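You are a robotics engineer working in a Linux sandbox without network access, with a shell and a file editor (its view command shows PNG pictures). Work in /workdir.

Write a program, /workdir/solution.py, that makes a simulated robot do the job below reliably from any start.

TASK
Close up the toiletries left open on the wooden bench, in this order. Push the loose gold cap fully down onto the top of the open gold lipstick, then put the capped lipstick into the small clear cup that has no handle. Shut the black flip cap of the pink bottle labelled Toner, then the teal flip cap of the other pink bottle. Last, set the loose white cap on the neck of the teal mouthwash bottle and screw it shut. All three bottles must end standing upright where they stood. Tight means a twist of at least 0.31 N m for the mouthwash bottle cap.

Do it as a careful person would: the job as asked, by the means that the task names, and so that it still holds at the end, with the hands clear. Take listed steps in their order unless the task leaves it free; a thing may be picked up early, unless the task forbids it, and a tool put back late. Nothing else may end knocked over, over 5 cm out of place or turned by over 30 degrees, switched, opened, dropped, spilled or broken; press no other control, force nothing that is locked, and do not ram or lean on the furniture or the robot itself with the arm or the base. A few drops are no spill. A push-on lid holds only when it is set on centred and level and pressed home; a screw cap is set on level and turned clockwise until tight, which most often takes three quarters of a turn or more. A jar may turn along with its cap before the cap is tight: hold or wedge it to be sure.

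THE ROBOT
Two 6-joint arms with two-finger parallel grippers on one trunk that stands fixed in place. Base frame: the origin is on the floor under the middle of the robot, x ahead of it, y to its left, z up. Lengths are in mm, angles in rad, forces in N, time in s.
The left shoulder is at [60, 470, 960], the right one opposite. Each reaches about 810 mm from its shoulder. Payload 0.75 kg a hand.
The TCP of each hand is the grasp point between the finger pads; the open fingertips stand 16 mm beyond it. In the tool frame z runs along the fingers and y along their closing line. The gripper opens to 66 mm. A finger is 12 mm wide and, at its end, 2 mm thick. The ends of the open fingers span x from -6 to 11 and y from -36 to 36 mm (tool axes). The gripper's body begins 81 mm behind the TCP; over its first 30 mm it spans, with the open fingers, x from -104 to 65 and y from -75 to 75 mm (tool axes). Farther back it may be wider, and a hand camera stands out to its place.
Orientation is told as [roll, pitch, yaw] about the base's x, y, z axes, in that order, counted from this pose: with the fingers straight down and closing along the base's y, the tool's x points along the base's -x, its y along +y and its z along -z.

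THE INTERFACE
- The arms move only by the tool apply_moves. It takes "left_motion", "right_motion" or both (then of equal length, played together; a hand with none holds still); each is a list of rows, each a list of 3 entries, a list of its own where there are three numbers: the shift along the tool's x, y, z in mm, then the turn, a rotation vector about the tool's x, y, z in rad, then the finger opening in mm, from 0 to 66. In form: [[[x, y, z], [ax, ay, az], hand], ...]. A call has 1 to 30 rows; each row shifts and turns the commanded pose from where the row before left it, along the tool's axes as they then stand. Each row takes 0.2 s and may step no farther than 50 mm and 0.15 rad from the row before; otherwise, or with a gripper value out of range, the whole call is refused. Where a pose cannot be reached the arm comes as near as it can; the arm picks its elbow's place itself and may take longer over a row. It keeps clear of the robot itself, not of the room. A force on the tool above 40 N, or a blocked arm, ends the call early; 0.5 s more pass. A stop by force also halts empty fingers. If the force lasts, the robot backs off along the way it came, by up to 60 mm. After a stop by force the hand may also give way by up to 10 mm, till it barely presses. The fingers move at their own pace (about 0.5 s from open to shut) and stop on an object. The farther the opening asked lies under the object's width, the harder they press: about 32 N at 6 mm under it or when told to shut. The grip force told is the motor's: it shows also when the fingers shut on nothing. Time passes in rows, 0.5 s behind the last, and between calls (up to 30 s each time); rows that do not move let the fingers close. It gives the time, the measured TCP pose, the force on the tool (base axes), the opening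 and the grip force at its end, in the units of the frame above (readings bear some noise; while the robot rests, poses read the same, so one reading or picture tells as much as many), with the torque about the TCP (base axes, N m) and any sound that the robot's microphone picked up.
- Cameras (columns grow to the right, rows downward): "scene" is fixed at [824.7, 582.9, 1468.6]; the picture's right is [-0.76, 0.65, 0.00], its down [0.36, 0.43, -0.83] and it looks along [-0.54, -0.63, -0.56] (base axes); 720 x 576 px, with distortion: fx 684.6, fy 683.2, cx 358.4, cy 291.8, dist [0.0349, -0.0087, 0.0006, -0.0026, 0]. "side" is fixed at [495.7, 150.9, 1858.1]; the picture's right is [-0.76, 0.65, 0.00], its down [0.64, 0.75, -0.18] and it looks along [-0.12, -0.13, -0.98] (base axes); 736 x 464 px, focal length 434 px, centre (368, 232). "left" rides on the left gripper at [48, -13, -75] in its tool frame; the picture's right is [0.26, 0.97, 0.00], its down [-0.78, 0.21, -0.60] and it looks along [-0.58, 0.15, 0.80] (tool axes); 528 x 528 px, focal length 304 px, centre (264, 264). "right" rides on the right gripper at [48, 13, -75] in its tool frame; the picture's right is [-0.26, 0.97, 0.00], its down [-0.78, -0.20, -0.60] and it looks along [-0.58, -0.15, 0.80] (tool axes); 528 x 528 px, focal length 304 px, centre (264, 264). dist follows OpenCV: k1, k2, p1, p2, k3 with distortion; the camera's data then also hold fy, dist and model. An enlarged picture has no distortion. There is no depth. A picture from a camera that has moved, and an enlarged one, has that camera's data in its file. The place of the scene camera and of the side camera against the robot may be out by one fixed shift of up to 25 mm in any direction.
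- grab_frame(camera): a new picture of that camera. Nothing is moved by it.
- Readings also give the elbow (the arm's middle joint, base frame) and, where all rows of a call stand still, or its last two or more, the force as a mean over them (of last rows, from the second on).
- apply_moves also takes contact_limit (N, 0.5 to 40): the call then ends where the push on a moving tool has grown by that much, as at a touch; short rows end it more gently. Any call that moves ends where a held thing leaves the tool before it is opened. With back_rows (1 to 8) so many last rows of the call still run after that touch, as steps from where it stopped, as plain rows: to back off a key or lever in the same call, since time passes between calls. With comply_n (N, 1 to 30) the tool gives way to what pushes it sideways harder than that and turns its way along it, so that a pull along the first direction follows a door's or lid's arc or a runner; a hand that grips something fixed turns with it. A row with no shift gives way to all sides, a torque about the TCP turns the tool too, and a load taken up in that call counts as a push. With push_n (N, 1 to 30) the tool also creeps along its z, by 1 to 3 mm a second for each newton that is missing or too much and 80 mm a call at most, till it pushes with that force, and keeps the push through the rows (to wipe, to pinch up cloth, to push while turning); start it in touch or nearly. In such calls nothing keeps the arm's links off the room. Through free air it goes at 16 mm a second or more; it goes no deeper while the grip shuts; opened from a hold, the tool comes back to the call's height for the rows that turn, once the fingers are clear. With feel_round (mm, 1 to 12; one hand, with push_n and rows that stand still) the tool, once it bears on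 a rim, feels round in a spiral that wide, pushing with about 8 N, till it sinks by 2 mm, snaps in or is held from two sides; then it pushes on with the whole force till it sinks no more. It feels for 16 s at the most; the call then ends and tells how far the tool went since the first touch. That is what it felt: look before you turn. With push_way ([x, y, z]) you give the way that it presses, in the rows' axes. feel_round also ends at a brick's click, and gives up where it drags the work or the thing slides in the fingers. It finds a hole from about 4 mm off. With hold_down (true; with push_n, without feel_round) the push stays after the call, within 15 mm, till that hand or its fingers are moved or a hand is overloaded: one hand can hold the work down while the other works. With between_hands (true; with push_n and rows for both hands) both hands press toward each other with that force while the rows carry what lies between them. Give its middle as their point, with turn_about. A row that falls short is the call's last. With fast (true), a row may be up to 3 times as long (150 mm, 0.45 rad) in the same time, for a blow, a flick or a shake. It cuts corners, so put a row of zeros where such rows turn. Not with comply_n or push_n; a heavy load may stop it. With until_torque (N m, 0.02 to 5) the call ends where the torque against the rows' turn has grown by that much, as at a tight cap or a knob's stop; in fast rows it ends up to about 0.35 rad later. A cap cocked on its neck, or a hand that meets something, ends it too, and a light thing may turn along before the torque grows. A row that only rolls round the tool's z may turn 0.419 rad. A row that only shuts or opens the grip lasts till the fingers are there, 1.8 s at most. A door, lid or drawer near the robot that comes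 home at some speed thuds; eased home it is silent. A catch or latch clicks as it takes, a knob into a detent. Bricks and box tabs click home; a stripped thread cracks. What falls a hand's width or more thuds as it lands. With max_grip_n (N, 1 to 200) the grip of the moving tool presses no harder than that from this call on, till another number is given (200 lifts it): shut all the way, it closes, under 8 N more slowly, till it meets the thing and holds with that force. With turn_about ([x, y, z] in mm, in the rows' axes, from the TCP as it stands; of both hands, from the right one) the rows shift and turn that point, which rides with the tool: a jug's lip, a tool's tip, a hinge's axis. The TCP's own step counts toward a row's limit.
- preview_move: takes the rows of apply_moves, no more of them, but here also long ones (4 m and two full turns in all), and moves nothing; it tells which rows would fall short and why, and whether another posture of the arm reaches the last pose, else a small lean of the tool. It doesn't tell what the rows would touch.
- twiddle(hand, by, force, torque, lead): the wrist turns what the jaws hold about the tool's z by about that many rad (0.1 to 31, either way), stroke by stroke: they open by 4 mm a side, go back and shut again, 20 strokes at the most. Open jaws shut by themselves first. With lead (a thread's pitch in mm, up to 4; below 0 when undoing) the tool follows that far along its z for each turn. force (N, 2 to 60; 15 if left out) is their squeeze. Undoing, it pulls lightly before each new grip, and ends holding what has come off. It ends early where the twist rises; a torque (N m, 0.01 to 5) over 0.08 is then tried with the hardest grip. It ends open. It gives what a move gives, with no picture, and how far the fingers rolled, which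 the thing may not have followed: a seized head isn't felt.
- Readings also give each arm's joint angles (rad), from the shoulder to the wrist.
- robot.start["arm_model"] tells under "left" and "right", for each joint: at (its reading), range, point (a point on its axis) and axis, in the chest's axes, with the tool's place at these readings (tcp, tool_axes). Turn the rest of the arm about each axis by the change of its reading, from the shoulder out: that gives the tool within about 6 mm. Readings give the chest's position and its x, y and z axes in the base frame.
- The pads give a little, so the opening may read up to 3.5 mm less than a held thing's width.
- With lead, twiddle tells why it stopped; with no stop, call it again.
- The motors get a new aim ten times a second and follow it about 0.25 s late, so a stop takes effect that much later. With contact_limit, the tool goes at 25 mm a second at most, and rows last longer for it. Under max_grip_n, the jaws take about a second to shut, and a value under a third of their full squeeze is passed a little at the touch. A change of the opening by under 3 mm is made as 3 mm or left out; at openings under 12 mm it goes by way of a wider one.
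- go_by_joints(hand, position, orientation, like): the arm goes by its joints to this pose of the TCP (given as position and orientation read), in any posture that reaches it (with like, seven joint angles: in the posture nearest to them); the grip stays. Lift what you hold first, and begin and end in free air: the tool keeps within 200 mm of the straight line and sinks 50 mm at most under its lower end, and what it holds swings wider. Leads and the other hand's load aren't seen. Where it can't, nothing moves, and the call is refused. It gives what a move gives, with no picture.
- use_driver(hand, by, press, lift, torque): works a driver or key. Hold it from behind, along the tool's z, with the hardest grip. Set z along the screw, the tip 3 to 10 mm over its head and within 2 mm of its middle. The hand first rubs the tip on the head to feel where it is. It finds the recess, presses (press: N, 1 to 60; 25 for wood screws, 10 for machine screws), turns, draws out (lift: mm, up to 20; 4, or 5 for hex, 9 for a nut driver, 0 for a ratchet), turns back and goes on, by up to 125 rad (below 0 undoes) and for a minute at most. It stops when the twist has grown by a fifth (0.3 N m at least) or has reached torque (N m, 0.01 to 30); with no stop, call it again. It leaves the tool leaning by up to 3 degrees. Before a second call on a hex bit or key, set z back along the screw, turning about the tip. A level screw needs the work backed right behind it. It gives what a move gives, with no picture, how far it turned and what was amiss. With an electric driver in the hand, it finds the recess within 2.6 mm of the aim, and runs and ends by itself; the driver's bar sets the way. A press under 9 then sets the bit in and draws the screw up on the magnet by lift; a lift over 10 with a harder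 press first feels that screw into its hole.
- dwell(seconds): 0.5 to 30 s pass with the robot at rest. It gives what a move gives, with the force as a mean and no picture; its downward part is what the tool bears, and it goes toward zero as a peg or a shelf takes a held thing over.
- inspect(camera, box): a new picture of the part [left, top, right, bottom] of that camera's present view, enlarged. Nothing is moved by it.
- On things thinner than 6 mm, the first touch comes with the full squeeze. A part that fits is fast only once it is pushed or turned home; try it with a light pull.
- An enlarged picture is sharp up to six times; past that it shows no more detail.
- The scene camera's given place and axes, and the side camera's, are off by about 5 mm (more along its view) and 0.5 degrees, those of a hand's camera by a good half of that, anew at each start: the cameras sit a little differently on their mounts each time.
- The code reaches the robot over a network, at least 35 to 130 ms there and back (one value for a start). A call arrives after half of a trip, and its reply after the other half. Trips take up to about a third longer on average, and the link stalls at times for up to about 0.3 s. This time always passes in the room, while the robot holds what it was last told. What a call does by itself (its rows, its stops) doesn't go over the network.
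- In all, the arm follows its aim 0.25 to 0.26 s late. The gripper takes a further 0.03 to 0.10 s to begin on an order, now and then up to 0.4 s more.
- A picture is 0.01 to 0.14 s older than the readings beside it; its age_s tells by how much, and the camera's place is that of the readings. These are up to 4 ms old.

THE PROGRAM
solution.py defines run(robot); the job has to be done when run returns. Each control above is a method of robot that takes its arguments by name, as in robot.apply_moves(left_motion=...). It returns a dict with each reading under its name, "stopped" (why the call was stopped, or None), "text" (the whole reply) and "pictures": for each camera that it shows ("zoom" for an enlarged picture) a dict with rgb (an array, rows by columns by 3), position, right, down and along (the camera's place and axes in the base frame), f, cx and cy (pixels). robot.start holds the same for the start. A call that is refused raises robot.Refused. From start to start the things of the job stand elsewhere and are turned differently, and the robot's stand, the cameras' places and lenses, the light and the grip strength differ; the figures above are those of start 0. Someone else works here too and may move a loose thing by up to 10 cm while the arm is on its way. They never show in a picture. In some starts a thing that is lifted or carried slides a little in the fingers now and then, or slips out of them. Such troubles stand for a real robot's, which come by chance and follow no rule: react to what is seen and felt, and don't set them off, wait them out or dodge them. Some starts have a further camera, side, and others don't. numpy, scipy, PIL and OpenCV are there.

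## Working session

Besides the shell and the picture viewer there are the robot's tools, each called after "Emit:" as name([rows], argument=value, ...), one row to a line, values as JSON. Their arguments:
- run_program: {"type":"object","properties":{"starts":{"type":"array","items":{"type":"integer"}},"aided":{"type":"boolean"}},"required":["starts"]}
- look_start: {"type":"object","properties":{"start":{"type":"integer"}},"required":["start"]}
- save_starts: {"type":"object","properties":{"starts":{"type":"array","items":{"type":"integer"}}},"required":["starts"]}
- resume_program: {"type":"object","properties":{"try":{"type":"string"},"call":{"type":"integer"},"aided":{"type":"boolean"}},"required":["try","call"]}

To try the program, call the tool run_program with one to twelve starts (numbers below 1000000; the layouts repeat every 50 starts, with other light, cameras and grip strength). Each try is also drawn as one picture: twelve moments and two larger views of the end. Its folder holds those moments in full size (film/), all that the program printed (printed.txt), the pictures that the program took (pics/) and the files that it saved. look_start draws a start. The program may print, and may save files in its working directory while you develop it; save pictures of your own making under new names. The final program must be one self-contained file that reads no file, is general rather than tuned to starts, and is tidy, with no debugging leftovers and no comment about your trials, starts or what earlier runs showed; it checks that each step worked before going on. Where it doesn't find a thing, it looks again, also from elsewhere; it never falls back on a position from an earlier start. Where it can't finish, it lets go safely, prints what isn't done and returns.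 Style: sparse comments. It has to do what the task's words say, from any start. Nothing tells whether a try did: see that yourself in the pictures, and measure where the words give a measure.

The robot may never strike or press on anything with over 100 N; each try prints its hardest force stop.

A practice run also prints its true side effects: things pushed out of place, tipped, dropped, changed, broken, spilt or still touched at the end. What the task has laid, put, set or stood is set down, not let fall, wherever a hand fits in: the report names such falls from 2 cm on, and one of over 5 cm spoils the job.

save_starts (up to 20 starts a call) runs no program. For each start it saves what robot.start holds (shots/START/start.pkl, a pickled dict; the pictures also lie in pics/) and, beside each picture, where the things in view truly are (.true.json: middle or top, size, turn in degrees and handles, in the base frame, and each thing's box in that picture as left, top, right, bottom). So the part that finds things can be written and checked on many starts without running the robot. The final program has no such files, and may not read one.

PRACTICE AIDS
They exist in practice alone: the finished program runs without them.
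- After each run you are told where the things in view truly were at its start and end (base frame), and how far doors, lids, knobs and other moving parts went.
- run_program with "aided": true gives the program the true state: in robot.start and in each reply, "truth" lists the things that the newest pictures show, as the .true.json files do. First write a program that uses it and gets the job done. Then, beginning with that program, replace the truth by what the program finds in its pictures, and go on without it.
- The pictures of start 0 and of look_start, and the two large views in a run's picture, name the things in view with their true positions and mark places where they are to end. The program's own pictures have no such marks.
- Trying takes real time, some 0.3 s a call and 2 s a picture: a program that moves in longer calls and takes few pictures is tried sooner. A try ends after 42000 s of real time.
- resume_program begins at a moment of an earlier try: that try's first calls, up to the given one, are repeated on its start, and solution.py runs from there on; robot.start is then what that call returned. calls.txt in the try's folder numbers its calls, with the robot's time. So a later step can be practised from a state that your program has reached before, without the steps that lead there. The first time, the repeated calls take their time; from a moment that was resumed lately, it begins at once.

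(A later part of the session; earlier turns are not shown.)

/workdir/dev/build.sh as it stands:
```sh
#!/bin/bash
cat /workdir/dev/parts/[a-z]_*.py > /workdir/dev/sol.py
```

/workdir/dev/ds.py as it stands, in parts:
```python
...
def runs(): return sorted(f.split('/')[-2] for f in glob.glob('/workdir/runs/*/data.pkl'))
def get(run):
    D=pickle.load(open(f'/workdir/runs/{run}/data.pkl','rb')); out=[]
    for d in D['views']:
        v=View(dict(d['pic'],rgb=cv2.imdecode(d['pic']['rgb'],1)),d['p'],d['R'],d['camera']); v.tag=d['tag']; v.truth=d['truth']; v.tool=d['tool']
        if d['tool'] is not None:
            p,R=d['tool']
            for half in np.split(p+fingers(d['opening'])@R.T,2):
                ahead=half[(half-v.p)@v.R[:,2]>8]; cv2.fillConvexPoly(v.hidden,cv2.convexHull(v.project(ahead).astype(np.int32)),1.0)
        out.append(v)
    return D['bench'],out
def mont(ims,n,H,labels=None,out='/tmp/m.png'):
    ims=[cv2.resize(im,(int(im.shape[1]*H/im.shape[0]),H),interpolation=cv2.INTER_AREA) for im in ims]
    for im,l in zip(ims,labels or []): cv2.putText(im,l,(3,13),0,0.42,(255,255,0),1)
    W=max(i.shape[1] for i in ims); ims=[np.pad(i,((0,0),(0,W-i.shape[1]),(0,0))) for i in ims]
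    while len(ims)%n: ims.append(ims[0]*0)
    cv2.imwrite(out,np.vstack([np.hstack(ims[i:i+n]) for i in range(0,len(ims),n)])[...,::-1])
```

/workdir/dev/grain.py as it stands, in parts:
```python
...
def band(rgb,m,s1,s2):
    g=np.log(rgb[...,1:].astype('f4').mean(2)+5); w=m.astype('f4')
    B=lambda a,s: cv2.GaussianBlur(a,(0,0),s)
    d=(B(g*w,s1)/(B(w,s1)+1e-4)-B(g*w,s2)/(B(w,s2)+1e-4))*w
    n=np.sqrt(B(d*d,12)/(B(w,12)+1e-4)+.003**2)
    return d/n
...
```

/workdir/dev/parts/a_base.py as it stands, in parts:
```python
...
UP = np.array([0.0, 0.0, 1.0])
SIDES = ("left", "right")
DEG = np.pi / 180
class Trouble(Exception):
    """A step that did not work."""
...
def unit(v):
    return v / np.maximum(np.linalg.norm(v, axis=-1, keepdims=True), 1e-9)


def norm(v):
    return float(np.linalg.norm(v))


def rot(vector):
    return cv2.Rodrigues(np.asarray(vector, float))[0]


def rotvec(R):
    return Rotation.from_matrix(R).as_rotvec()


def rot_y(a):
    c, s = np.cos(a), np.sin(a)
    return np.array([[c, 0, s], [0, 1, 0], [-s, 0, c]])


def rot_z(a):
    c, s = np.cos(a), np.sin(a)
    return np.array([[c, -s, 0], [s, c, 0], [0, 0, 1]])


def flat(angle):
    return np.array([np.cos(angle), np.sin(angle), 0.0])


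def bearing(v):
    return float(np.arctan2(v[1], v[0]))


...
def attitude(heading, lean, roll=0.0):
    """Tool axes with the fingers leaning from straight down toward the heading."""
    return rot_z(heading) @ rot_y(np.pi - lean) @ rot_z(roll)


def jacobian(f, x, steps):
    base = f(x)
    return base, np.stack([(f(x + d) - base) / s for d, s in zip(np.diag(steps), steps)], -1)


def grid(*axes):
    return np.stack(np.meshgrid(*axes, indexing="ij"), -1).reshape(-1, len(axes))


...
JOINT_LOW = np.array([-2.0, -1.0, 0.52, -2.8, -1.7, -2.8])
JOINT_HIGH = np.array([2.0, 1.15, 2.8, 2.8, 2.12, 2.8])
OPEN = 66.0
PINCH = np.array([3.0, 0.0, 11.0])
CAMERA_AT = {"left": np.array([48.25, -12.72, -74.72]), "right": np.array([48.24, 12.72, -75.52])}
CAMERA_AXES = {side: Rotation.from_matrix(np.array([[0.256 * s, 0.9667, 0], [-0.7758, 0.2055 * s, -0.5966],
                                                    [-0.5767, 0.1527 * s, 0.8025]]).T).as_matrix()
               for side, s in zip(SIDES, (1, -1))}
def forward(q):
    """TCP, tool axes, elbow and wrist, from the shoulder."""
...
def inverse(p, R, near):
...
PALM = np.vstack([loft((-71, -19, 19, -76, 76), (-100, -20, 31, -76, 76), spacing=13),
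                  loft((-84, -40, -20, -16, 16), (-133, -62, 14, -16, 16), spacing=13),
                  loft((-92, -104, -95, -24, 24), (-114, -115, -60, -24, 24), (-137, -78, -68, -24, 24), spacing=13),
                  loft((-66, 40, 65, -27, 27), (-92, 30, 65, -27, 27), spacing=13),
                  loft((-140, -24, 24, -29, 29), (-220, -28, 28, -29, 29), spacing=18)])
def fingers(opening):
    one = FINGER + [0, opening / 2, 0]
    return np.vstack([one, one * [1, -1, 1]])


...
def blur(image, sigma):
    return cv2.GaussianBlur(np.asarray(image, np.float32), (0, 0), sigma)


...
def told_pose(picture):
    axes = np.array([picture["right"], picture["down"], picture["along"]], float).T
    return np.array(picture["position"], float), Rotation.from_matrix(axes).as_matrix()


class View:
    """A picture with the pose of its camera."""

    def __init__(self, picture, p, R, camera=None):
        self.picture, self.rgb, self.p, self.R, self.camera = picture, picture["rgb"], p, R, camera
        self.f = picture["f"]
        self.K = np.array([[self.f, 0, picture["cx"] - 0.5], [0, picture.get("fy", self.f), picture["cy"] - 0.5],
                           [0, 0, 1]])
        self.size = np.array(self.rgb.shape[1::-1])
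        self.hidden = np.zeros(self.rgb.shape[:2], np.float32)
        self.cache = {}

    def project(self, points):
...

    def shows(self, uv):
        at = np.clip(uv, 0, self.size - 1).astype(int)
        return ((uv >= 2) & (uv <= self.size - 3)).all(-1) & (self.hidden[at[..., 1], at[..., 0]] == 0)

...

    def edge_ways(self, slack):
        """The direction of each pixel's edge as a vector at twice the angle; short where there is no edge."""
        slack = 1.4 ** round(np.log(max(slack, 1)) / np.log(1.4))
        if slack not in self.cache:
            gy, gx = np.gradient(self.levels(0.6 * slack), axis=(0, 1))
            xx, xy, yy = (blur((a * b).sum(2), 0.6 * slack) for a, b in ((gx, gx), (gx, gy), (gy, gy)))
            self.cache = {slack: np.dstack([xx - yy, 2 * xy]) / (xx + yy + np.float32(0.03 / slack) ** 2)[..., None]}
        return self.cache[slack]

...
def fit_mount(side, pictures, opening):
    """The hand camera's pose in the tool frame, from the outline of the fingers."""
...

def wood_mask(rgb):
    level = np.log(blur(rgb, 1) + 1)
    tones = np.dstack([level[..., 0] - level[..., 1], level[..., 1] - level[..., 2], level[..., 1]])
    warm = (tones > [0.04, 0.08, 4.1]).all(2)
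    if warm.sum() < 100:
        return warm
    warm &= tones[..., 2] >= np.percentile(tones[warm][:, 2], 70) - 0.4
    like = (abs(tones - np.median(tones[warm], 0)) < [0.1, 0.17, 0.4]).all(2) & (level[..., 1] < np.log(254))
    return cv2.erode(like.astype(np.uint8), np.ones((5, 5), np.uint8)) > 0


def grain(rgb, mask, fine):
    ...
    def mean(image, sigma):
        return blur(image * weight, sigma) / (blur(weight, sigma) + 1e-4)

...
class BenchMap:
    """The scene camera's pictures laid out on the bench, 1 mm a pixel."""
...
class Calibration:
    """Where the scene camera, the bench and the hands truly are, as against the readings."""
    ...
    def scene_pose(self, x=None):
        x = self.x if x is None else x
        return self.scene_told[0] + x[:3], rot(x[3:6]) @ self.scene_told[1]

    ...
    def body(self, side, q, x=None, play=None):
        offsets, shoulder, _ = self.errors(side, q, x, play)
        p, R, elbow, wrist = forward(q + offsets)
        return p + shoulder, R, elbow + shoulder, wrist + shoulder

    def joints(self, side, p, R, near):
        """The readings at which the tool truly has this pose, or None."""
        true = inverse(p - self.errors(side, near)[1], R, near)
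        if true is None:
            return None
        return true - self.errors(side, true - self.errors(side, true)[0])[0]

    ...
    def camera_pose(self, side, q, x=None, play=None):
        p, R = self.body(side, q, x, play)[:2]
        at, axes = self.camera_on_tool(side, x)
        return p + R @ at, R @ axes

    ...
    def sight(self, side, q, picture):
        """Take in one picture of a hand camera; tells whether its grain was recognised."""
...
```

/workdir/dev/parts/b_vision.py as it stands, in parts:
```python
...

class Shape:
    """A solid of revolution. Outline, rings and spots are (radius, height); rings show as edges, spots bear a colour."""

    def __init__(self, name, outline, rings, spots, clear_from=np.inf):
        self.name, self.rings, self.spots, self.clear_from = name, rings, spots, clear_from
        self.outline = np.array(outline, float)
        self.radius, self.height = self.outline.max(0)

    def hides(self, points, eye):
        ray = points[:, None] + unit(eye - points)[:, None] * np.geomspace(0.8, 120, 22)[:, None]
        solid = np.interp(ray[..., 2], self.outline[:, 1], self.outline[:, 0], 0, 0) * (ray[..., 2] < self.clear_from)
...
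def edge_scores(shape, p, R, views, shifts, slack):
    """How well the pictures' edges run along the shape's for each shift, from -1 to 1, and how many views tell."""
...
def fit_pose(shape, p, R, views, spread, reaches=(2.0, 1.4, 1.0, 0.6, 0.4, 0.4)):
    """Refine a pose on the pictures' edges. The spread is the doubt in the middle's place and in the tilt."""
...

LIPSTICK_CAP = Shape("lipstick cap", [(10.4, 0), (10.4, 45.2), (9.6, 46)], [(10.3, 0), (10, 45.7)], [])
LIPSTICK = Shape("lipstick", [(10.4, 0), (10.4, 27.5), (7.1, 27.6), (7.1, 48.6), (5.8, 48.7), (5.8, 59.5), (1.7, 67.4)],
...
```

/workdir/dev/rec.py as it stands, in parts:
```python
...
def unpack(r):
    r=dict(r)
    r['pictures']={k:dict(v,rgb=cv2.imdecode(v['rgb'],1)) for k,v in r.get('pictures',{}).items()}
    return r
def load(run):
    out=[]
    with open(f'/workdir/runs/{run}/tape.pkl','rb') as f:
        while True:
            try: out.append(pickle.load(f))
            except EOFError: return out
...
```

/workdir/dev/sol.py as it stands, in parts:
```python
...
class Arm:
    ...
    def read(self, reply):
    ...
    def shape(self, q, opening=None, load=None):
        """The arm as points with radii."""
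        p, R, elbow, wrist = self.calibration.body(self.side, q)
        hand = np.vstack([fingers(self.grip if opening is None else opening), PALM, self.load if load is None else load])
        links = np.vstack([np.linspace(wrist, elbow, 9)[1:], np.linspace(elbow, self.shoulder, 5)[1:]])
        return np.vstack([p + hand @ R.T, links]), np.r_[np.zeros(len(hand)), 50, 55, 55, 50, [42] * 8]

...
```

```bash
cd /workdir/dev; python - <<'E'
s=open('parts/b_vision.py').read()
a=s.index('LIPSTICK_CAP =')
s=s[:a]+'''def colour_scores(shape, feet, views):
    total, count = np.zeros(len(feet)), 1.0
    for view in views:
        facing = unit((view.p - feet) * [1, 1, 0])
        for r, z, colour in shape.spots:
            uv = view.project(feet + r * facing + z * UP)
            shown = view.shows(uv) / len(shape.spots)
            total, count = total + shown * view.likeness(colour, uv), count + shown
    return total / count


def refine(shape, foot, views, reach=6.0):
    """The foot of a standing thing that is within reach of this place, and how well it fits the pictures."""
    steps = np.linspace(-reach, reach, 13)
    shifts = grid(steps, steps, [0])
    foot = foot + shifts[edge_scores(shape, foot, LEVEL, views, shifts, reach / 5)[0].argmax()]
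    foot = fit_pose(shape, foot, LEVEL, views, [5, 5, 0.01, 1e-4, 1e-4])[0]
    return foot, agreement(shape, foot, LEVEL, views)


def agreement(shape, p, R, views):
    return edge_scores(shape, p, R, views, np.zeros((1, 3)), 0.6)[0][0]


def search(shape, views, middle, reach):
    """Where the thing stands in a rectangle about the middle, or None."""
    xs, ys = (np.arange(-r, r + 1, 4.0) for r in reach)
    feet = middle + grid(xs, ys, [0])
    colours = colour_scores(shape, feet, views)
    table = blur(colours.reshape(len(xs), len(ys)), 0.5 + shape.radius / 25)
    tops = np.flatnonzero(table == cv2.dilate(table, np.ones((7, 7))))
    found = []
    for i in tops[np.argsort(-table.ravel()[tops])[:8]]:
        foot, edges = refine(shape, feet[i], views, 6 + shape.radius / 4)
        found.append((edges, colour_scores(shape, foot[None], views)[0], foot))
    search.found = sorted(found, key=lambda f: -f[0] - f[1])
    edges, colour, foot = search.found[0]
    return foot if edges > 0.25 and colour > 0.12 else None


def lid_pose(shape, foot, way, angle):
    """The pose of a flip lid that hinges on the side toward the bearing way."""
    hinge = foot + flat(way) * (shape.outline[-1, 0] + 0.6) + UP * (shape.height + 0.5)
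    R = rot_z(way) @ rot_y(angle)
    return hinge - R[:, 0] * (shape.outline[-1, 0] + 0.6), R


def find_lid(shape, foot, views):
    """The bearing of a bottle's hinge and the angle that its lid stands open by."""
    r, _, colour = shape.spots[0]
    lid = Shape("lid", [(r, 0), (r, 5.5)], [(r - 0.3, 0.7), (r - 0.3, 4.8)], [])
    spots = np.array([[0, 0, 2.7], [-12, 0, 2.7], [-6, 11, 2.7], [-6, -11, 2.7]])

    def score(way, angle, slack):
        p, R = lid_pose(shape, foot, way, angle)
        uv = [(view, view.project(p + spots @ R.T)) for view in views]
        colours = np.concatenate([view.likeness(colour, at)[view.shows(at)] for view, at in uv] + [[0]]).mean()
        return colours + (edge_scores(lid, p, R, views, np.zeros((1, 3)), slack)[0][0] if colours > 0.3 else 0)

    poses = np.vstack([[0, 0], grid(np.arange(0, 360, 12), np.arange(20, 151, 10))]) * DEG
    best = max(poses, key=lambda pose: score(*pose, 2.5))
    find_lid.table = sorted([(round(score(*p, 2.5), 2), *(p / DEG).round()) for p in poses])[::-1][:1], score(0, 0, 2.5)
    return max(best + grid(np.arange(-8, 9, 2), np.arange(-6, 7, 3)) * DEG, key=lambda pose: score(*pose, 1.0))


# Colours as against the wood's: log red over green, log green over blue and log green, then the spread of each.
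GOLD = (0.21, 0.6, -0.55, 0.1, 0.25, 0.45)
CORAL = (0.68, 0.08, -0.9, 0.22, 0.15, 0.5)
HAZE = (-0.07, -0.1, -0.22, 0.04, 0.05, 0.14)
PINK = (0.23, -0.12, -0.5, 0.11, 0.1, 0.45)
BLACK = (-0.03, -0.1, -1.3, 0.13, 0.16, 0.45)
TEAL = (-0.78, -0.14, -0.35, 0.25, 0.15, 0.6)
MINT = (-0.27, -0.12, -0.45, 0.1, 0.1, 0.35)
WHITE = (-0.14, -0.21, 0.2, 0.06, 0.08, 0.2)

LIPSTICK_CAP = Shape("lipstick cap", [(10.4, 0), (10.4, 45.2), (9.6, 46)], [(10.3, 0), (10, 45.7)],
                     [(10, 8, GOLD), (10, 22, GOLD), (10, 36, GOLD), (0, 44, GOLD)])
LIPSTICK = Shape("lipstick", [(10.4, 0), (10.4, 27.5), (7.1, 27.6), (7.1, 48.6), (5.8, 48.7), (5.8, 59.5), (1.7, 67.4)],
                 [(10.4, 0), (10.3, 27.4), (7, 48.5), (5.9, 49), (5.8, 59.5), (1.7, 67.4)],
                 [(10, 25, GOLD), (7, 38, GOLD), (5, 54, CORAL), (3, 60, CORAL)])
CUP = Shape("rinsing cup", [(29.5, 0), (31.4, 10), (36.2, 95)], [(36, 95), (33.3, 95), (27.5, 5)],
            [(0, 10, HAZE), (31, 20, HAZE), (33, 50, HAZE), (35, 80, HAZE), (-20, 70, HAZE)], 0)
TONER = Shape("toner bottle", [(21, 0), (21, 114), (16.4, 122), (16.4, 141.5)], [(20, 0), (16.5, 122), (16.2, 141.5)],
              [(16.4, 132, BLACK), (0, 140, BLACK), (21, 8, PINK), (21, 82, PINK), (21, 100, PINK)])
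CLEANSER = Shape("cleanser bottle", [(22, 0), (22, 121), (17.3, 129), (17.3, 148.3)],
                 [(21, 0), (17.3, 129), (17.1, 148.3), (3, 148.5)],
                 [(17.3, 139, TEAL), (8, 148, TEAL), (22, 8, PINK), (22, 90, PINK), (22, 105, PINK)])
MOUTHWASH = Shape("mouthwash bottle", [(30.2, 0), (30.2, 124), (28, 132), (21, 141), (11.7, 149), (11.7, 168)],
                  [(28, 0), (14.5, 153.5), (11.5, 153.5), (11.8, 168)],
                  [(30, 12, MINT), (30, 34, GOLD), (27, 133, MINT), (20, 141, MINT), (13, 153.5, WHITE)], 124)
SCREW_CAP = Shape("mouthwash bottle cap", [(14.8, 0), (14.7, 15.7)], [(14.8, 0), (14.5, 15.7)],
                  [(0, 16, WHITE), (10, 16, WHITE), (-10, 16, WHITE)])
SHAPES = [LIPSTICK_CAP, LIPSTICK, CUP, TONER, CLEANSER, MOUTHWASH, SCREW_CAP]
'''
s=s.replace("class Shape:","LEVEL = np.eye(3)\n\n\nclass Shape:")
open('parts/b_vision.py','w').write(s)
s=open('parts/a_base.py').read()
s=s.replace("        self.cache = {}\n","        self.cache, self.tones = {}, None\n")
s=s.replace('''    def edge_ways(self''','''    def likeness(self, colour, uv):
        """How like a colour the picture is at these pixels, from 0 to 1."""
        if self.tones is None:
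            self.tones, wood = tones_of(self.rgb), wood_mask(self.rgb)
            self.tones -= np.median(self.tones[wood], 0) if wood.sum() > 2000 else np.float32([0.15, 0.26, 5.2])
        at = np.clip(uv + 0.5, 0, self.size - 1).astype(int)
        return np.exp(-0.3 * (((self.tones[at[..., 1], at[..., 0]] - colour[:3]) / colour[3:]) ** 2).sum(-1))

    def edge_ways(self''')
s=s.replace('''def wood_mask(rgb):
    level = np.log(blur(rgb, 1) + 1)
    tones = np.dstack([level[..., 0] - level[..., 1], level[..., 1] - level[..., 2], level[..., 1]])
''','''def tones_of(rgb):
    red, green, blue = np.log(blur(rgb, 0.8) + 8).transpose(2, 0, 1)
    return np.dstack([red - green, green - blue, green])


def wood_mask(rgb):
    tones = tones_of(rgb)
''').replace("[0.04, 0.08, 4.1]","[0.04, 0.08, 4.2]").replace("(level[..., 1] < np.log(254))","(tones[..., 2] < np.log(261))")
open('parts/a_base.py','w').write(s)
E
./build.sh; cat > v4.py <<'E'
from ds import *
import time,sys
for r in runs()[-int(sys.argv[1]):]:
    b,V=get(r); S=[v for v in V if v.tag in('survey','scene')]; T=V[-1].truth; print(r,end=' '); t=time.time(); L=[]
    for sh in SHAPES:
        p=search(sh,S,np.array([490,30,b]),(210,480)); f=search.found
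        o=[g for g in f if norm(g[2]-f[0][2])>10][0]
        print('ok' if p is not None and norm((p-T[sh.name]['centre'])[:2])<9 else 'BAD',f'{f[0][0]:.2f},{f[0][1]:.2f}>{o[0]:.2f},{o[1]:.2f}',end=' | ')
        if sh in (TONER,CLEANSER): t1=time.time(); L.append((find_lid(sh,p,S)/DEG,find_lid.table,round(time.time()-t1)))
    print(round(time.time()-t,1)); print(L)
E
python v4.py 5
```

```text
018_start1 ok 0.72,0.56>0.33,0.52 | ok 0.49,0.76>0.32,0.36 | ok 0.44,0.53>0.20,0.16 | ok 0.67,0.60>0.46,0.36 | ok 0.66,0.62>0.34,0.37 | ok 0.68,0.55>0.03,0.14 | ok 0.68,0.73>0.27,0.56 | 38.4
[(array([ 0., 97.]), ([(np.float64(1.3), np.float64(0.0), np.float64(100.0))], np.float64(0.9132050118606394)), 9), (array([180., 100.]), ([(np.float64(1.15), np.float64(180.0), np.float64(100.0))], np.float64(0.9507157464601586)), 6)]
018_start3 ok 0.75,0.66>0.40,0.44 | ok 0.50,0.76>0.34,0.39 | ok 0.48,0.55>0.16,0.09 | ok 0.69,0.56>0.46,0.30 | ok 0.68,0.56>0.40,0.32 | ok 0.68,0.63>0.02,0.14 | ok 0.79,0.71>0.44,0.39 | 33.4
[(array([  2., 100.]), ([(np.float64(1.28), np.float64(0.0), np.float64(100.0))], np.float64(0.9398419616260183)), 5), (array([180., 100.]), ([(np.float64(1.25), np.float64(180.0), np.float64(100.0))], np.float64(1.0504089411320812)), 6)]
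020_start2 ok 0.73,0.62>0.39,0.37 | ok 0.49,0.70>0.31,0.38 | ok 0.48,0.62>0.22,0.06 | ok 0.62,0.52>0.41,0.36 | ok 0.61,0.62>0.33,0.27 | ok 0.58,0.63>0.05,0.11 | ok 0.78,0.78>0.29,0.44 | 44.0
[(array([  2., 100.]), ([(np.float64(1.28), np.float64(0.0), np.float64(100.0))], np.float64(0.8955249569187568)), 11), (array([180., 100.]), ([(np.float64(1.24), np.float64(180.0), np.float64(100.0))], np.float64(1.0021160217735825)), 8)]
020_start4 ok 0.68,0.60>0.35,0.46 | ok 0.49,0.71>0.29,0.35 | ok 0.50,0.54>0.24,0.12 | ok 0.71,0.60>0.46,0.41 | ok 0.65,0.65>0.35,0.34 | ok 0.63,0.52>0.01,0.16 | ok 0.69,0.74>0.26,0.59 | 40.8
[(array([  0., 100.]), ([(np.float64(1.44), np.float64(0.0), np.float64(100.0))], np.float64(0.8882042376959487)), 9), (array([180., 100.]), ([(np.float64(1.27), np.float64(180.0), np.float64(100.0))], np.float64(1.0737373501021246)), 6)]
020_start7 ok 0.75,0.63>0.37,0.44 | ok 0.52,0.71>0.32,0.38 | ok 0.53,0.43>0.20,0.17 | ok 0.72,0.56>0.43,0.31 | ok 0.62,0.58>0.37,0.33 | ok 0.66,0.57>0.08,0.16 | ok 0.77,0.70>0.34,0.37 | 36.1
[(array([  0., 100.]), ([(np.float64(1.32), np.float64(0.0), np.float64(100.0))], np.float64(0.981498657830255)), 6), (array([180., 100.]), ([(np.float64(1.21), np.float64(180.0), np.float64(100.0))], np.float64(1.0753494219746185)), 5)]
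```

```bash
cd /workdir/dev; python - <<'E'
from ds import *
from rec import load,unpack
ims=[];L=[]
for run,cam,pick in (('008_start0','left',[3,4,5,6,8,11,12]),('009_start0','right',[3,4,5,6,8])):
    T=load(run); P=[(i,unpack(r)['pictures'][cam]['rgb']) for i,(n,kw,r) in enumerate(T) if i>38 and n=='grab_frame' and kw['camera']==cam]
    for k in pick:
        if k<len(P): ims.append(P[k][1][60:380,100:420]); L.append(f'{run[:3]} {P[k][0]}')
mont(ims,6,320,L)
E
python - <<'E'
import json,glob,numpy as np
rows=[]
for s in range(40):
    T={}
    for f in glob.glob(f'/workdir/shots/{s}/pics/*.true.json'):
        d=json.load(open(f)); d=d if isinstance(d,list) else d.get('things',d.get('truth'))
        for t in d: T[t['name']]=t
    c={k:np.array(v['centre'][:2]) for k,v in T.items() if 'centre' in v}
    if 'toner bottle' in c:
        c.setdefault('lipstick cap',c['toner bottle']+[-120,190]); c.setdefault('mouthwash bottle cap',c['toner bottle']+[-160,-220]); c.setdefault('cleanser bottle',c['toner bottle']+[-20,-230])
    rows.append(c)
import pickle; pickle.dump(rows,open('/workdir/dev/layouts.pkl','wb'))
L,R=np.array([60,470]),np.array([60,-470]); n=np.linalg.norm
for k,S in (('lipstick',L),('rinsing cup',L),('mouthwash bottle',R),('mouthwash bottle',L)):
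    print(k,sorted(int(n(c[k]-S)) for c in rows if k in c))
print([ (i,[k for k in ('lipstick','rinsing cup','mouthwash bottle','toner bottle') if k not in c]) for i,c in enumerate(rows) if len({'lipstick','rinsing cup','mouthwash bottle','toner bottle'}-set(c))])
E
```

```text
lipstick [391, 408, 443, 448, 453, 456, 485, 496, 509, 521, 523, 524, 528, 529, 535, 543, 548, 551, 551, 552, 554, 560, 562, 566, 568, 571, 572, 573, 575, 586, 597, 599, 607, 612, 615, 616, 617, 619, 624, 670]
rinsing cup [353, 355, 367, 381, 403, 405, 422, 432, 432, 433, 434, 441, 446, 449, 451, 452, 453, 457, 459, 470, 476, 479, 481, 483, 485, 490, 490, 492, 493, 498, 499, 501, 504, 506, 507, 509, 512, 520, 530, 555]
mouthwash bottle [405, 411, 448, 450, 483, 486, 487, 493, 494, 496, 500, 504, 511, 515, 519, 519, 525, 525, 527, 529, 532, 533, 533, 539, 539, 545, 550, 550, 554, 565, 570, 578, 583, 584, 586, 591, 607, 608, 615, 621]
mouthwash bottle [574, 575, 595, 601, 604, 607, 626, 628, 641, 643, 650, 650, 653, 665, 666, 675, 682, 682, 682, 688, 690, 701, 703, 705, 710, 717, 719, 721, 737, 738, 738, 741, 743, 751, 762, 792, 798, 808, 816, 869]
[]
```

View /tmp/m.png

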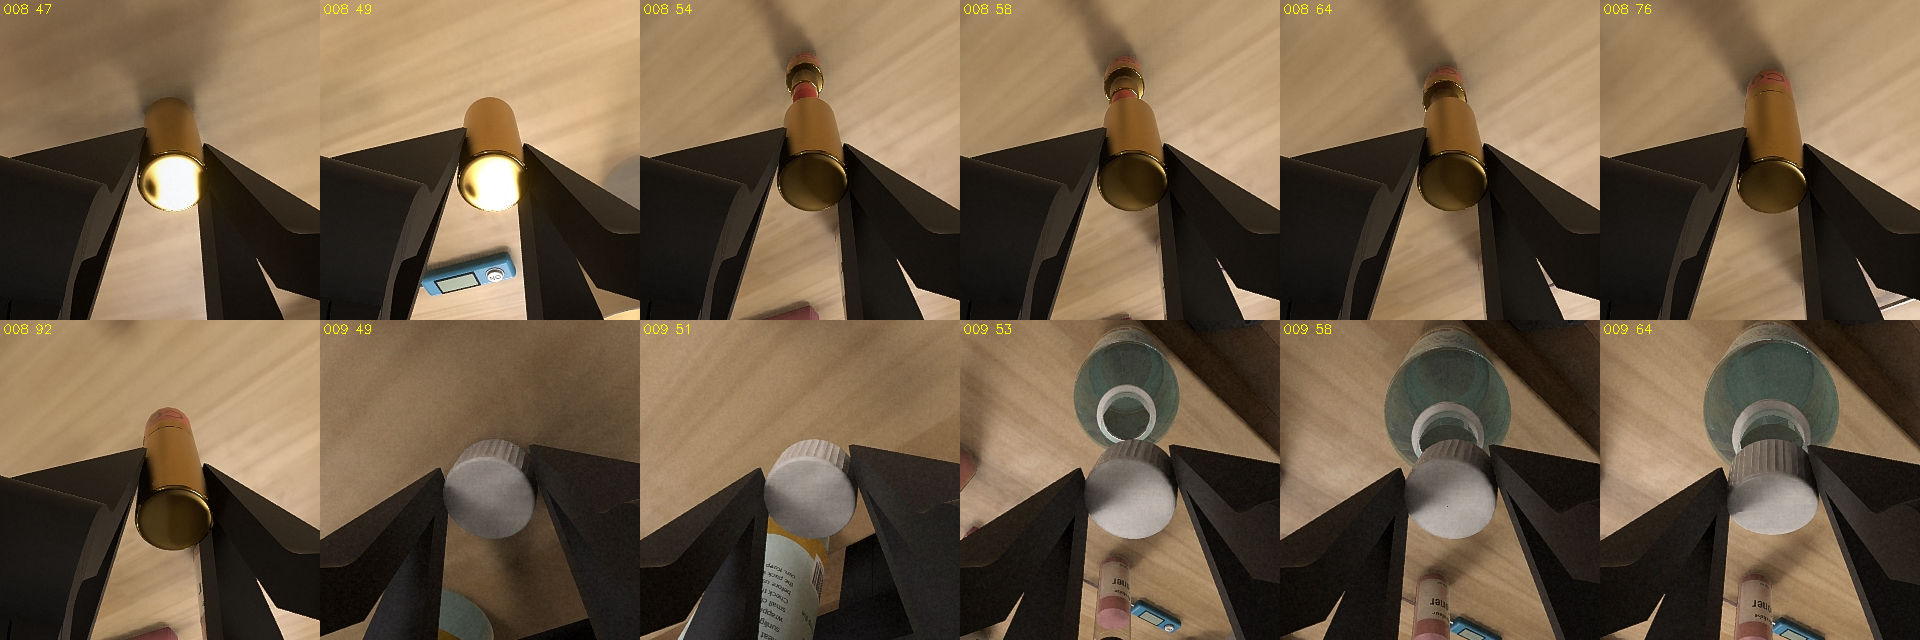

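```bash
cd /workdir/dev; cat > parts/c_arm.py <<'E'


# ---------------------------------------------------------------- moving

FAST, STEADY, SLOW = 38.0, 14.0, 5.0


class Arm:
    """One arm, moved in world coordinates with its joints' friction made up for. Paces are in mm a row."""
    SLACK = np.array([0.6, 0.6, 0.6, 1.0, 1.0, 5.0]) * 1e-3
    STIR = np.array([0, 7, 3, 0, 1, 0]) * 1e-3
    STIFFNESS = np.array([43, 265, 227, 10.6, 37, 10.4])

    def __init__(self, cell, side):
        self.cell, self.side, self.calibration = cell, side, cell.calibration
        self.shoulder = self.calibration.shoulder[side]
        self.grip, self.held = OPEN, None
        self.drag = np.zeros((2, 6))
        self.read(cell.robot.start)
        self.aim, self.anchored = self.q.copy(), False

    def read(self, reply):
        key = self.side + "_"
        self.joint_angles = list(reply[key + "joint angles"])
        near = np.array(self.joint_angles)[[0, 1, 3, 4, 5, 6]] * ([-1, 1, 1, -1, 1, -1] if self.side == "left" else 1)
        R = Rotation.from_euler("xyz", reply[key + "orientation"]).as_matrix() * [-1, 1, -1]
        q = inverse(reply[key + "position"] - self.shoulder, R, near)
        self.q = near if q is None or abs(q - near).max() > 0.05 else q
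        self.opening = reply[key + "opening"]
        self.moment = np.array(reply[key + "moment"])

    @property
    def pose(self):
        return self.calibration.body(self.side, self.q)[:2]

    def point(self, on_tool):
        p, R = self.pose
        return p + R @ on_tool

    def slopes(self, on_tool):
        """Where a point of the tool is, and how each joint moves it."""
        def place(q):
            p, R = self.calibration.body(self.side, q)[:2]
            return p + R @ on_tool

        return jacobian(place, self.q, np.full(6, 1e-4))

    def heading(self, point):
        return bearing(point - self.shoulder)

    def solve(self, point, R, on_tool=PINCH):
        """Joint readings that put a point of the tool there, or None where that is not comfortably in reach."""
        q = self.calibration.joints(self.side, point - R @ on_tool, R, np.zeros(6))
        return q if q is not None and (q > JOINT_LOW).all() and (q < JOINT_HIGH).all() else None

    def shape(self, q, opening=None):
        """The arm and what it holds, as points with radii."""
        p, R, elbow, wrist = self.calibration.body(self.side, q)
        hand = [fingers(self.opening if opening is None else opening), PALM]
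        if self.held:
            hand.append(self.held.at + self.held.shape.skin @ self.held.axes.T)
        hand = p + np.vstack(hand) @ R.T
        links = np.vstack([np.linspace(wrist, elbow, 9)[1:], np.linspace(elbow, self.shoulder, 5)[1:]])
        return np.vstack([hand, links]), np.r_[np.zeros(len(hand)), 50, 55, 55, 50, [42] * 8]

    def lag(self, q, way=0):
        """Reading less aim for joints that rise (1), fall (-1) or rest in the middle of their friction band (0)."""
        reach = norm(forward(q)[3][:2])
        rising, falling = np.array([[-2.2, 5, 0, -3, -1, -3], [1, 0.088 * reach, 12, 3.5, 3, 1.5]]) * 1e-3 + self.drag
        return (rising + falling) / 2 + way * (rising - falling) / 2

    def rows(self, aim, pace):
        """Rows that take the commanded pose on to these joint angles."""
        probe = [forward(q)[:2] for q in np.linspace(self.aim, aim, 5)]
        need = max(max(norm(b[0] - a[0]), 300 * norm(rotvec(a[1].T @ b[1]))) for a, b in zip(probe, probe[1:]))
        poses = [forward(q)[:2] for q in np.linspace(self.aim, aim, int(4 * need / pace) + 2)]
        self.aim = aim
        return [[(R.T @ (p_next - p)).tolist(), rotvec(R.T @ R_next).tolist(), self.grip]
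                for (p, R), (p_next, R_next) in zip(poses, poses[1:])]

    def still(self, count):
        return [[[0.0] * 3, [0.0] * 3, self.grip]] * count

    def send(self, rows):
        anchored, self.anchored = self.anchored, False
        for i in range(0, len(rows), 30):
            reply = self.cell.take(self.cell.robot.apply_moves(**{self.side + "_motion": rows[i:i + 30]}))
            if reply["stopped"]:
                self.aim = self.q.copy()
                raise Trouble(f"the {self.side} arm was stopped: {reply['stopped']}")
        self.anchored = anchored

    def follow(self, path, pace=FAST, free=True):
        """Pass through these joint readings, then rest in the middle of the friction bands."""
        rows, passed, way, idle = [], self.q, np.zeros(6), self.aim

        def aim(q, edge):
            return np.where(way == 0, idle, q - self.lag(q, way * edge))

        for q in path:
            moves = abs(q - passed) > self.SLACK
            turns = moves & (np.sign(q - passed) != way)
            way = np.where(moves, np.sign(q - passed), way)
            if turns.any():
                rows += self.rows(aim(passed, 0.8), FAST)
            passed = np.where(moves, q, passed)
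            # The controller ignores very small steps, so an idle shoulder is stirred within its friction band.
            rows += self.rows(aim(passed, 1) - self.STIR * (way[1] == 0), pace)
        self.send(rows + self.still(2) + self.rows(aim(passed, 0), FAST))
        if free:
            self.drag += 0.4 * np.clip(self.q - passed, -0.01, 0.01) * np.array([way > 0, way < 0])

    def relax(self):
        self.send(self.rows(self.q - self.lag(self.q), STEADY) + self.still(1))

    def anchor(self):
        """In free air, set the commanded pose to a known one where the arm is."""
        aim = self.q - self.lag(self.q)
        p, R = forward(aim)[:2]
        self.cell.take(self.cell.robot.go_by_joints(
            hand=self.side, position=(p + self.shoulder).tolist(), like=self.joint_angles,
            orientation=Rotation.from_matrix(R * [-1, 1, -1]).as_euler("xyz").tolist()))
        self.aim, self.anchored = aim, True

    def set_grip(self, opening):
        self.grip = float(opening)
        self.send(self.still(2))

    def glide(self, target, R, on_tool=PINCH, pace=STEADY, free=True):
        """Take a point of the tool straight to the target."""
        start, axes, q, path = self.point(on_tool), self.pose[1], self.q, []
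        turn = rotvec(axes.T @ R)
        for t in np.linspace(0, 1, int(max(norm(target - start), 200 * norm(turn)) / 12) + 2)[1:]:
            between = axes @ rot(t * turn)
            q = self.calibration.joints(self.side, start + t * (target - start) - between @ on_tool, between, q)
            if q is None:
                raise Trouble(f"the {self.side} arm cannot reach there")
            path.append(q)
        self.follow(path, pace, free)

    def settle(self, target, R, on_tool=PINCH, tolerance=0.8, rise=1.5, tries=10):
        """Bring a point of the tool onto the target; the last bit is left to the waist and the wrist."""
        for _ in range(tries):
            at, J = self.slopes(on_tool)
            miss = target - at
            if abs(miss[2]) > rise or norm(miss) > rise + 1.5 or norm(rotvec(R.T @ self.pose[1])) > 1.2 * DEG:
                self.glide(target, R, on_tool, SLOW if norm(miss) < 30 else STEADY)
            elif norm(miss[:2]) > tolerance:
                step = np.zeros(6)
                step[[0, 4]] = np.linalg.lstsq(J[:2, [0, 4]], miss[:2], rcond=0.1)[0]
                self.follow([self.q + step])
            else:
                return

    def dip(self, on_tool, depth):
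        """Lower the hand by the shoulder alone."""
        J = self.slopes(on_tool)[1]
        self.follow([self.q - np.eye(6)[1] * depth / J[2, 1]], 3, free=False)

    def rise(self, height):
        """Go up, and toward the shoulder where the arm is too stretched for that."""
        at, R = self.point(PINCH), self.pose[1]
        for inward in np.linspace(0, 1.5 * height, 13):
            target = at + UP * height - flat(self.heading(at)) * inward
            if self.calibration.joints(self.side, target - R @ PINCH, R, self.q) is not None:
                return self.glide(target - flat(self.heading(at)) * min(inward, 3), R, free=False)

    def press(self, on_tool, spot, forces, sound):
        """Push straight down on the spot harder and harder; tells whether the sound was heard."""
        self.cell.heard.clear()
        bias = np.zeros(6)
        for force in forces:
            at, J = self.slopes(on_tool)
            if sound in " ".join(self.cell.heard) or norm((spot - at)[:2]) > 7 or at[2] < spot[2] - 5:
                break
            bias[[0, 4]] += 0.8 * np.linalg.lstsq(J[:2, [0, 4]], (spot - at)[:2], rcond=0.1)[0]
            lead = -force * J[2] * 1e-3 / self.STIFFNESS
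            aim = self.q + lead + bias - self.lag(self.q, np.clip(lead * 300, -1, 1))
            self.send(self.rows(aim, SLOW) + self.still(1))
        self.relax()
        return sound in " ".join(self.cell.heard)

    def route(self, goal, margin):
        """A path of joint readings to the goal that keeps clear of everything and mostly above it, or None."""
        ends = self.q, goal
        least = [min(margin, self.cell.clearance(self, q) - 1) for q in ends]
        safe = self.calibration.bench + TALLEST + 20 + (self.held.shape.height if self.held else 0)

        def along(corners, step):
            return [q for a, b in zip(corners, corners[1:]) for q in np.linspace(a, b, int(abs(b - a).max() / step) + 2)]

        def cost(corners):
            tips = np.array([forward(q)[0] for q in along(corners, 0.25)]) + self.shoulder
            low = np.clip(safe - (tips[1:, 2] + tips[:-1, 2]) / 2, 0, 60) / 60
            return (np.linalg.norm(np.diff(corners, axis=0) * [3, 3, 2, 1, 1, 0.5], axis=1).sum()
                    + low @ np.linalg.norm(np.diff(tips[:, :2], axis=0), axis=1) / 50)

        def free(corners):
            path = along(corners, 0.04)
            for q in path[2::5] + path:
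                need = min([margin] + [gap + 60 * abs(q - end).max() for gap, end in zip(least, ends)])
                if (q < JOINT_LOW - 0.2).any() or (q > JOINT_HIGH + 0.06).any() or self.cell.clearance(self, q) < need:
                    return False
            return True

        lifts = [np.array([0, -a, b, 0, -c, 0]) for a, b, c in grid([0.08, 0.18, 0.32, 0.5], [0, 0.15], [0, 0.25])]
        plans = [[]] + [[end + lift] for lift in lifts for end in (*ends, (self.q + goal) / 2)]
        plans += [[self.q + a, goal + b] for a in lifts[::2] for b in lifts[::2]]
        plans += [[self.q + a, np.r_[(self.q + a)[:3], (goal + a)[3:]], goal + a] for a in lifts]
        plans += [[self.q + a, np.r_[(goal + a)[:3], (self.q + a)[3:]], goal + a] for a in lifts]
        return next((plan[1:] for plan in sorted(([self.q] + plan + [goal] for plan in plans), key=cost) if free(plan)), None)

    def travel(self, target, R, on_tool=PINCH):
        goal = self.solve(target, R, on_tool)
        if goal is None:
            raise Trouble(f"the {self.side} arm cannot reach there")
        if not self.anchored:
            self.anchor()
        path = self.route(goal, 28) or self.route(goal, 14)
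        if path is None:
            raise Trouble(f"the {self.side} arm has no clear way")
        self.calibration.play[self.side] = np.zeros(9)
        last = ([self.q] + path)[-2]
        ease = goal + (last - goal) * min(0.5, 0.03 / max(abs(last - goal).max(), 1e-6))
        self.follow(path[:-1] + [ease, goal], 26 if self.held else FAST)

    def view(self, picture):
        p, R = told_pose(picture)
        R = R @ CAMERA_AXES[self.side].T
        q = inverse(p - R @ CAMERA_AT[self.side] - self.shoulder, R, self.q)
        if q is not None and abs(q - self.q).max() < 0.05:
            self.q = q
        view = View(picture, *self.calibration.camera_pose(self.side, self.q))
        p, R = self.pose
        for finger in np.split(fingers(self.opening), 2):
            view.hide(p + finger @ R.T)
        return view

    def look(self):
        """A picture from the hand, its pose checked against the wood grain."""
        picture = self.cell.robot.grab_frame(camera=self.side)["pictures"][self.side]
        self.view(picture)
        self.calibration.sight(self.side, self.q, picture)
        return self.view(picture)

    def zoom(self, view, points):
        """An enlarged picture of that part of the view which holds the points."""
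        uv = view.project(points)
        half = np.clip(np.ptp(uv, axis=0).max() * 0.6 + 6, 44, view.size.min() / 2)
        middle = np.clip((uv.min(0) + uv.max(0)) / 2, half, view.size - half)
        box = [int(v) for v in np.r_[middle - half, middle + half]]
        return self.view(self.cell.robot.inspect(camera=self.side, box=box)["pictures"]["zoom"])
E
cat > parts/d_cell.py <<'E'


# ---------------------------------------------------------------- the bench and what is on it

TALLEST = 190.0
# x, y (mirrored for the right hand), height, turn, lean, roll
SURVEY = np.array([(300, 300, 255, 0, 0, 0), (330, 130, 255, 0, 0.05, -0.6), (430, 250, 245, 1.3, 0.3, 1.2),
                   (310, 20, 255, 0, 0.35, 0.3), (470, 60, 260, 0, 0.55, -1.9), (480, 230, 255, 0, 0.2, -2.3),
                   (420, 330, 250, -1.0, 0.45, 0.2)])


class Thing:
    """Stands on the bench at its foot, or is held with its foot and axes (at, axes) in the tool's frame."""

    def __init__(self, shape):
        self.shape, self.foot, self.lid, self.at, self.axes = shape, None, None, None, None

    def above(self, height):
        if self.foot is None:
            raise Trouble(f"the {self.shape.name} was not found")
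        return self.foot + UP * height

    def posts(self):
        """Upright cylinders (x, y, radius, top) that enclose it."""
        outline = self.shape.outline
        posts = [[*self.foot[:2], max(a[0], b[0]), self.foot[2] + b[1]] for a, b in zip(outline, outline[1:])]
        if self.lid is not None:
            p, R = lid_pose(self.shape, self.foot, *self.lid)
            for x, y in ((-19, 0), (-12, 12), (-12, -12), (0, 15), (0, -15), (0, 0)):
                at = p + R @ [x, y, 3]
                posts.append([at[0], at[1], 6, at[2] + 3])
        return posts


class Cell:
    def __init__(self, robot):
        self.robot, self.calibration, self.heard = robot, Calibration(robot.start), []
        self.left, self.right = self.arms = [Arm(self, side) for side in SIDES]
        self.things = [Thing(shape) for shape in (LIPSTICK_CAP, LIPSTICK, CUP, TONER, CLEANSER, MOUTHWASH, SCREW_CAP)]
        self.views, self.surveys, self.blanket = [], 0, TALLEST

    def take(self, reply):
        for arm in self.arms:
            arm.read(reply)
        if reply.get("heard"):
            self.heard.append(str(reply["heard"]))
        return reply

    def posts(self, skip=()):
        standing = [thing for thing in self.things if thing.foot is not None and thing not in skip]
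        return np.array([post for thing in standing for post in thing.posts()] + [[0, 0, 0, 0]])

    def clearance(self, arm, q, opening=None, skip=(), other_q=None):
        """The least gap between an arm and everything else; the bench itself may be approached."""
        points, radii = arm.shape(q, opening)
        over = points[:, 2] - radii - self.calibration.bench
        gap = np.maximum(over + (-self.blanket if self.blanket else 20), 240 - points[:, 0] - radii).min()
        low = over < TALLEST + 50
        if low.any():
            posts = self.posts(skip)
            out, over = cdist(points[low, :2], posts[:, :2]) - posts[:, 2], points[low, 2:] - posts[:, 3]
            gaps = np.hypot(np.maximum(out, 0), np.maximum(over, 0)) + np.minimum(np.maximum(out, over), 0)
            gap = min(gap, (gaps.min(1) - radii[low]).min())
        other = self.arms[arm is self.left]
        other_q = other.q if other_q is None else other_q
        if norm(self.calibration.body(other.side, other_q)[0] - points[0]) < 450:
            theirs, their_radii = other.shape(other_q)
            gap = min(gap, (cdist(points[::-3], theirs[::-3]) - radii[::-3, None] - their_radii[::-3]).min() - 5)
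        return gap

    def merit(self, arm, points, R, on_tool=PINCH, opening=None, skip=(), other_q=None):
        """How good an attitude is for visiting these points: room counts, a stretched arm counts against it."""
        qs = [arm.solve(point, R, on_tool) for point in points]
        if any(q is None for q in qs):
            return -np.inf
        room = min(self.clearance(arm, q, opening, skip, other_q) for q in qs)
        return min(room, 18) - 25 * max(0, 0.85 - min(q[2] for q in qs)) if room > 4 else -np.inf

    def attitudes(self, arm, visits, on_tool=PINCH, leans=np.arange(0, 0.9, 0.06)):
        """One attitude for each visit (points, opening, things to disregard), all with the same lean."""
        best, chosen = -np.inf, None
        for lean in leans:
            if 18 - 15 * lean < best:
                break
            picks = []
            for points, opening, skip in visits:
                pick = -np.inf, None
                for turn in sorted(np.arange(-2.4, 2.41, 0.2), key=abs):
                    cost, R = (1 + 15 * lean) * abs(turn), attitude(arm.heading(points[0]) + turn, lean)
                    if 18 - cost > pick[0]:
                        pick = max(pick, (self.merit(arm, points, R, on_tool, opening, skip) - cost, R), key=lambda p: p[0])
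                picks.append(pick)
            merit = min(pick[0] for pick in picks) - 15 * lean
            if merit > best:
                best, chosen = merit, [pick[1] for pick in picks]
        if chosen is None:
            raise Trouble(f"the {arm.side} hand has no room to work")
        return chosen

    def park(self, arm):
        place = arm.shoulder * [1, 1, 0] + [250, 0, self.calibration.bench + 290]
        if norm(arm.point(PINCH) - place) > 30:
            arm.travel(place, attitude(0, 0.25))

    def survey(self):
        """Look over the bench with all cameras, calibrate on its grain and find the things."""
        calibration, shots = self.calibration, []
        self.blanket, self.surveys = TALLEST, self.surveys + 1
        for arm in self.arms:
            self.park(arm)
        scene = self.robot.grab_frame(camera="scene")["pictures"]["scene"]
        if calibration.map is None:
            h, w = scene["rgb"].shape[:2]
            boxes = [[i * w // 3, j * h // 3, (i + 1) * w // 3, (j + 1) * h // 3] for i in range(3) for j in range(3)]
            calibration.map = BenchMap([self.robot.inspect(camera="scene", box=box)["pictures"]["zoom"] for box in boxes],
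                                       calibration.bench)
        for arm in self.arms:
            s, pictures = np.sign(arm.shoulder[1]), []
            for x, y, z, turn, lean, roll in SURVEY + (self.surveys - 1) % 3 * np.array([-12, 25, 0, 0, 0.03, 0.15]):
                point = np.array([x, s * y, calibration.bench + z - 11 + (arm.held.shape.height if arm.held else 0)])
                R = attitude(arm.heading(point) + s * turn, lean, s * roll)
                if arm.solve(point, R) is not None:
                    arm.travel(point, R)
                    pictures.append(self.robot.grab_frame(camera=arm.side)["pictures"][arm.side])
                    shots.append((arm, arm.view(pictures[-1]), arm.q))
            if calibration.count(arm.side) == 0:
                calibration.mount[arm.side] = fit_mount(arm.side, pictures, arm.opening)
            self.park(arm)
        for arm, view, q in shots:
            calibration.sight(arm.side, q, view.picture)
        if min(calibration.count(side) for side in SIDES) < 4:
            raise Trouble("the hand cameras could not be matched to the bench")
        for arm, view, q in shots:
            view.p, view.R = calibration.camera_pose(arm.side, q, play=np.zeros(9))
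        self.views = [view for _, view, _ in shots] + [View(scene, *calibration.scene_pose())]
        for thing in self.things:
            if thing.at is None:
                thing.foot = search(thing.shape, self.views, np.array([480, 30, calibration.bench]), (220, 500))
                if thing.foot is not None and thing.shape in (TONER, CLEANSER):
                    thing.lid = find_lid(thing.shape, thing.foot, self.views)
        self.blanket = 0

    def locate(self, arm, thing):
        """Measure a standing thing from close by, and with it what the hand holds."""
        shape, view = thing.shape, arm.look()
        points = thing.above(0) + shape.skin[shape.skin[:, 2] > shape.height - 100]
        if arm.held:
            p, R = arm.pose
            load = p + (arm.held.at + arm.held.shape.skin @ arm.held.axes.T) @ R.T
            points = np.vstack([points, load])
            view.hide(load)
        close = arm.zoom(view, points)
        if arm.held:
            self.check_hold(arm, close)
        foot, fit = refine(shape, thing.foot, [close])
        if fit < 0.22 or colour_scores(shape, foot[None], [view])[0] < 0.1:
            raise Trouble(f"the {shape.name} is not where it was")
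        thing.foot = foot
        return view

    def check_hold(self, arm, view):
        """Measure how the held thing sits in the fingers, and hide it from the view."""
        thing, (p, R) = arm.held, arm.pose
        bare = View(view.picture, view.p, view.R)
        shifts = grid(np.arange(-4, 4.1, 1), [0], np.arange(-6, 6.1, 1.5)) @ R.T
        poses = []
        for tilt in np.arange(-0.36, 0.37, 0.06):
            at, axes = p + R @ (PINCH + rot_y(tilt) @ (thing.at - PINCH)), R @ rot_y(tilt) @ thing.axes
            scores = edge_scores(thing.shape, at, axes, [bare], shifts, 0.8)[0] - 0.1 * abs(tilt)
            poses.append((scores.max(), at + shifts[scores.argmax()], axes))
        at, axes = fit_pose(thing.shape, *max(poses, key=lambda pose: pose[0])[1:], [bare], [2, 2, 2, 0.02, 0.05])
        if agreement(thing.shape, at, axes, [bare]) < 0.3:
            raise Trouble(f"the {thing.shape.name} does not sit well in the fingers")
        thing.at, thing.axes = (at - p) @ R, R.T @ axes
        view.hide(at + thing.shape.skin @ axes.T, margin=3)
E
python - <<'E'
s=open('/workdir/dev/parts/a_base.py').read()
s=s.replace("def __init__(self, picture, p, R, camera=None):\n        self.picture, self.rgb, self.p, self.R, self.camera = picture, picture[\"rgb\"], p, R, camera","def __init__(self, picture, p, R):\n        self.picture, self.rgb, self.p, self.R = picture, picture[\"rgb\"], p, R")
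s=s.replace("self.rgb.shape[:2], np.float32)\n        self.cache","self.rgb.shape[:2], np.uint8)\n        self.cache")
s=s.replace('''    def shows(self''','''    def hide(self, points, margin=1):
        hull = cv2.convexHull(self.project(points[(points - self.p) @ self.R[:, 2] > 8]).astype(np.int32))
        cv2.fillConvexPoly(self.hidden, hull, 1)
        cv2.polylines(self.hidden, [hull], True, 1, 2 * margin)

    def shows(self''')
s=s.replace("self.cache = {slack: np.dstack([xx - yy, 2 * xy]) / (xx + yy + np.float32(0.03 / slack) ** 2)[..., None]}","self.cache[slack] = np.dstack([xx - yy, 2 * xy]) / (xx + yy + np.float32(0.03 / slack) ** 2)[..., None]")
open('/workdir/dev/parts/a_base.py','w').write(s)
s=open('/workdir/dev/parts/b_vision.py').read()
s=s.replace("        self.radius, self.height = self.outline.max(0)\n","""        self.radius, self.height = self.outline.max(0)
        self.skin = np.array([flat(a) * np.interp(z, *self.outline.T[::-1]) + UP * z
                              for a in np.arange(0, 360, 18) * DEG for z in np.linspace(0, self.height, 9)])
""")
s=s.replace("    find_lid.table = sorted([(round(score(*p, 2.5), 2), *(p / DEG).round()) for p in poses])[::-1][:1], score(0, 0, 2.5)\n","")
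s=s.replace("SHAPES = [LIPSTICK_CAP, LIPSTICK, CUP, TONER, CLEANSER, MOUTHWASH, SCREW_CAP]\n",'''CAPPED_LIPSTICK = Shape("capped lipstick", [(10.4, 0), (10.4, 72.8), (9.6, 73.6)], [(10.4, 0), (10, 73.3)],
                        [(10, 26, GOLD), (10, 45, GOLD), (10, 64, GOLD), (0, 72, GOLD)])
CAPPED_MOUTHWASH = Shape("capped mouthwash bottle", [(30.2, 0), (30.2, 124), (28, 132), (21, 141), (14.7, 147), (14.7, 173)],
                         [(28, 0), (14.5, 172.8)], MOUTHWASH.spots[:4] + [(0, 173, WHITE)])
''')
open('/workdir/dev/parts/b_vision.py','w').write(s)
s=open('/workdir/dev/ds.py').read()
s=s.replace(",d['R'],d['camera'])",",d['R'])").replace("ahead=half[(half-v.p)@v.R[:,2]>8]; cv2.fillConvexPoly(v.hidden,cv2.convexHull(v.project(ahead).astype(np.int32)),1.0)","v.hide(half)")
s+="SHAPES = [LIPSTICK_CAP, LIPSTICK, CUP, TONER, CLEANSER, MOUTHWASH, SCREW_CAP]\n"
open('/workdir/dev/ds.py','w').write(s)
E
grep -n "heard" /workdir/runs/008_start0/printed.txt | head -2; python - <<'E'
import sys; sys.path.insert(0,'/workdir/dev')
from rec import load
print({repr(r.get('heard')) for run in ('007_start0','008_start0','012_start0') for n,k,r in load(run)})
E
```

```text
{'None', "'click'", "'snap'"}
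```

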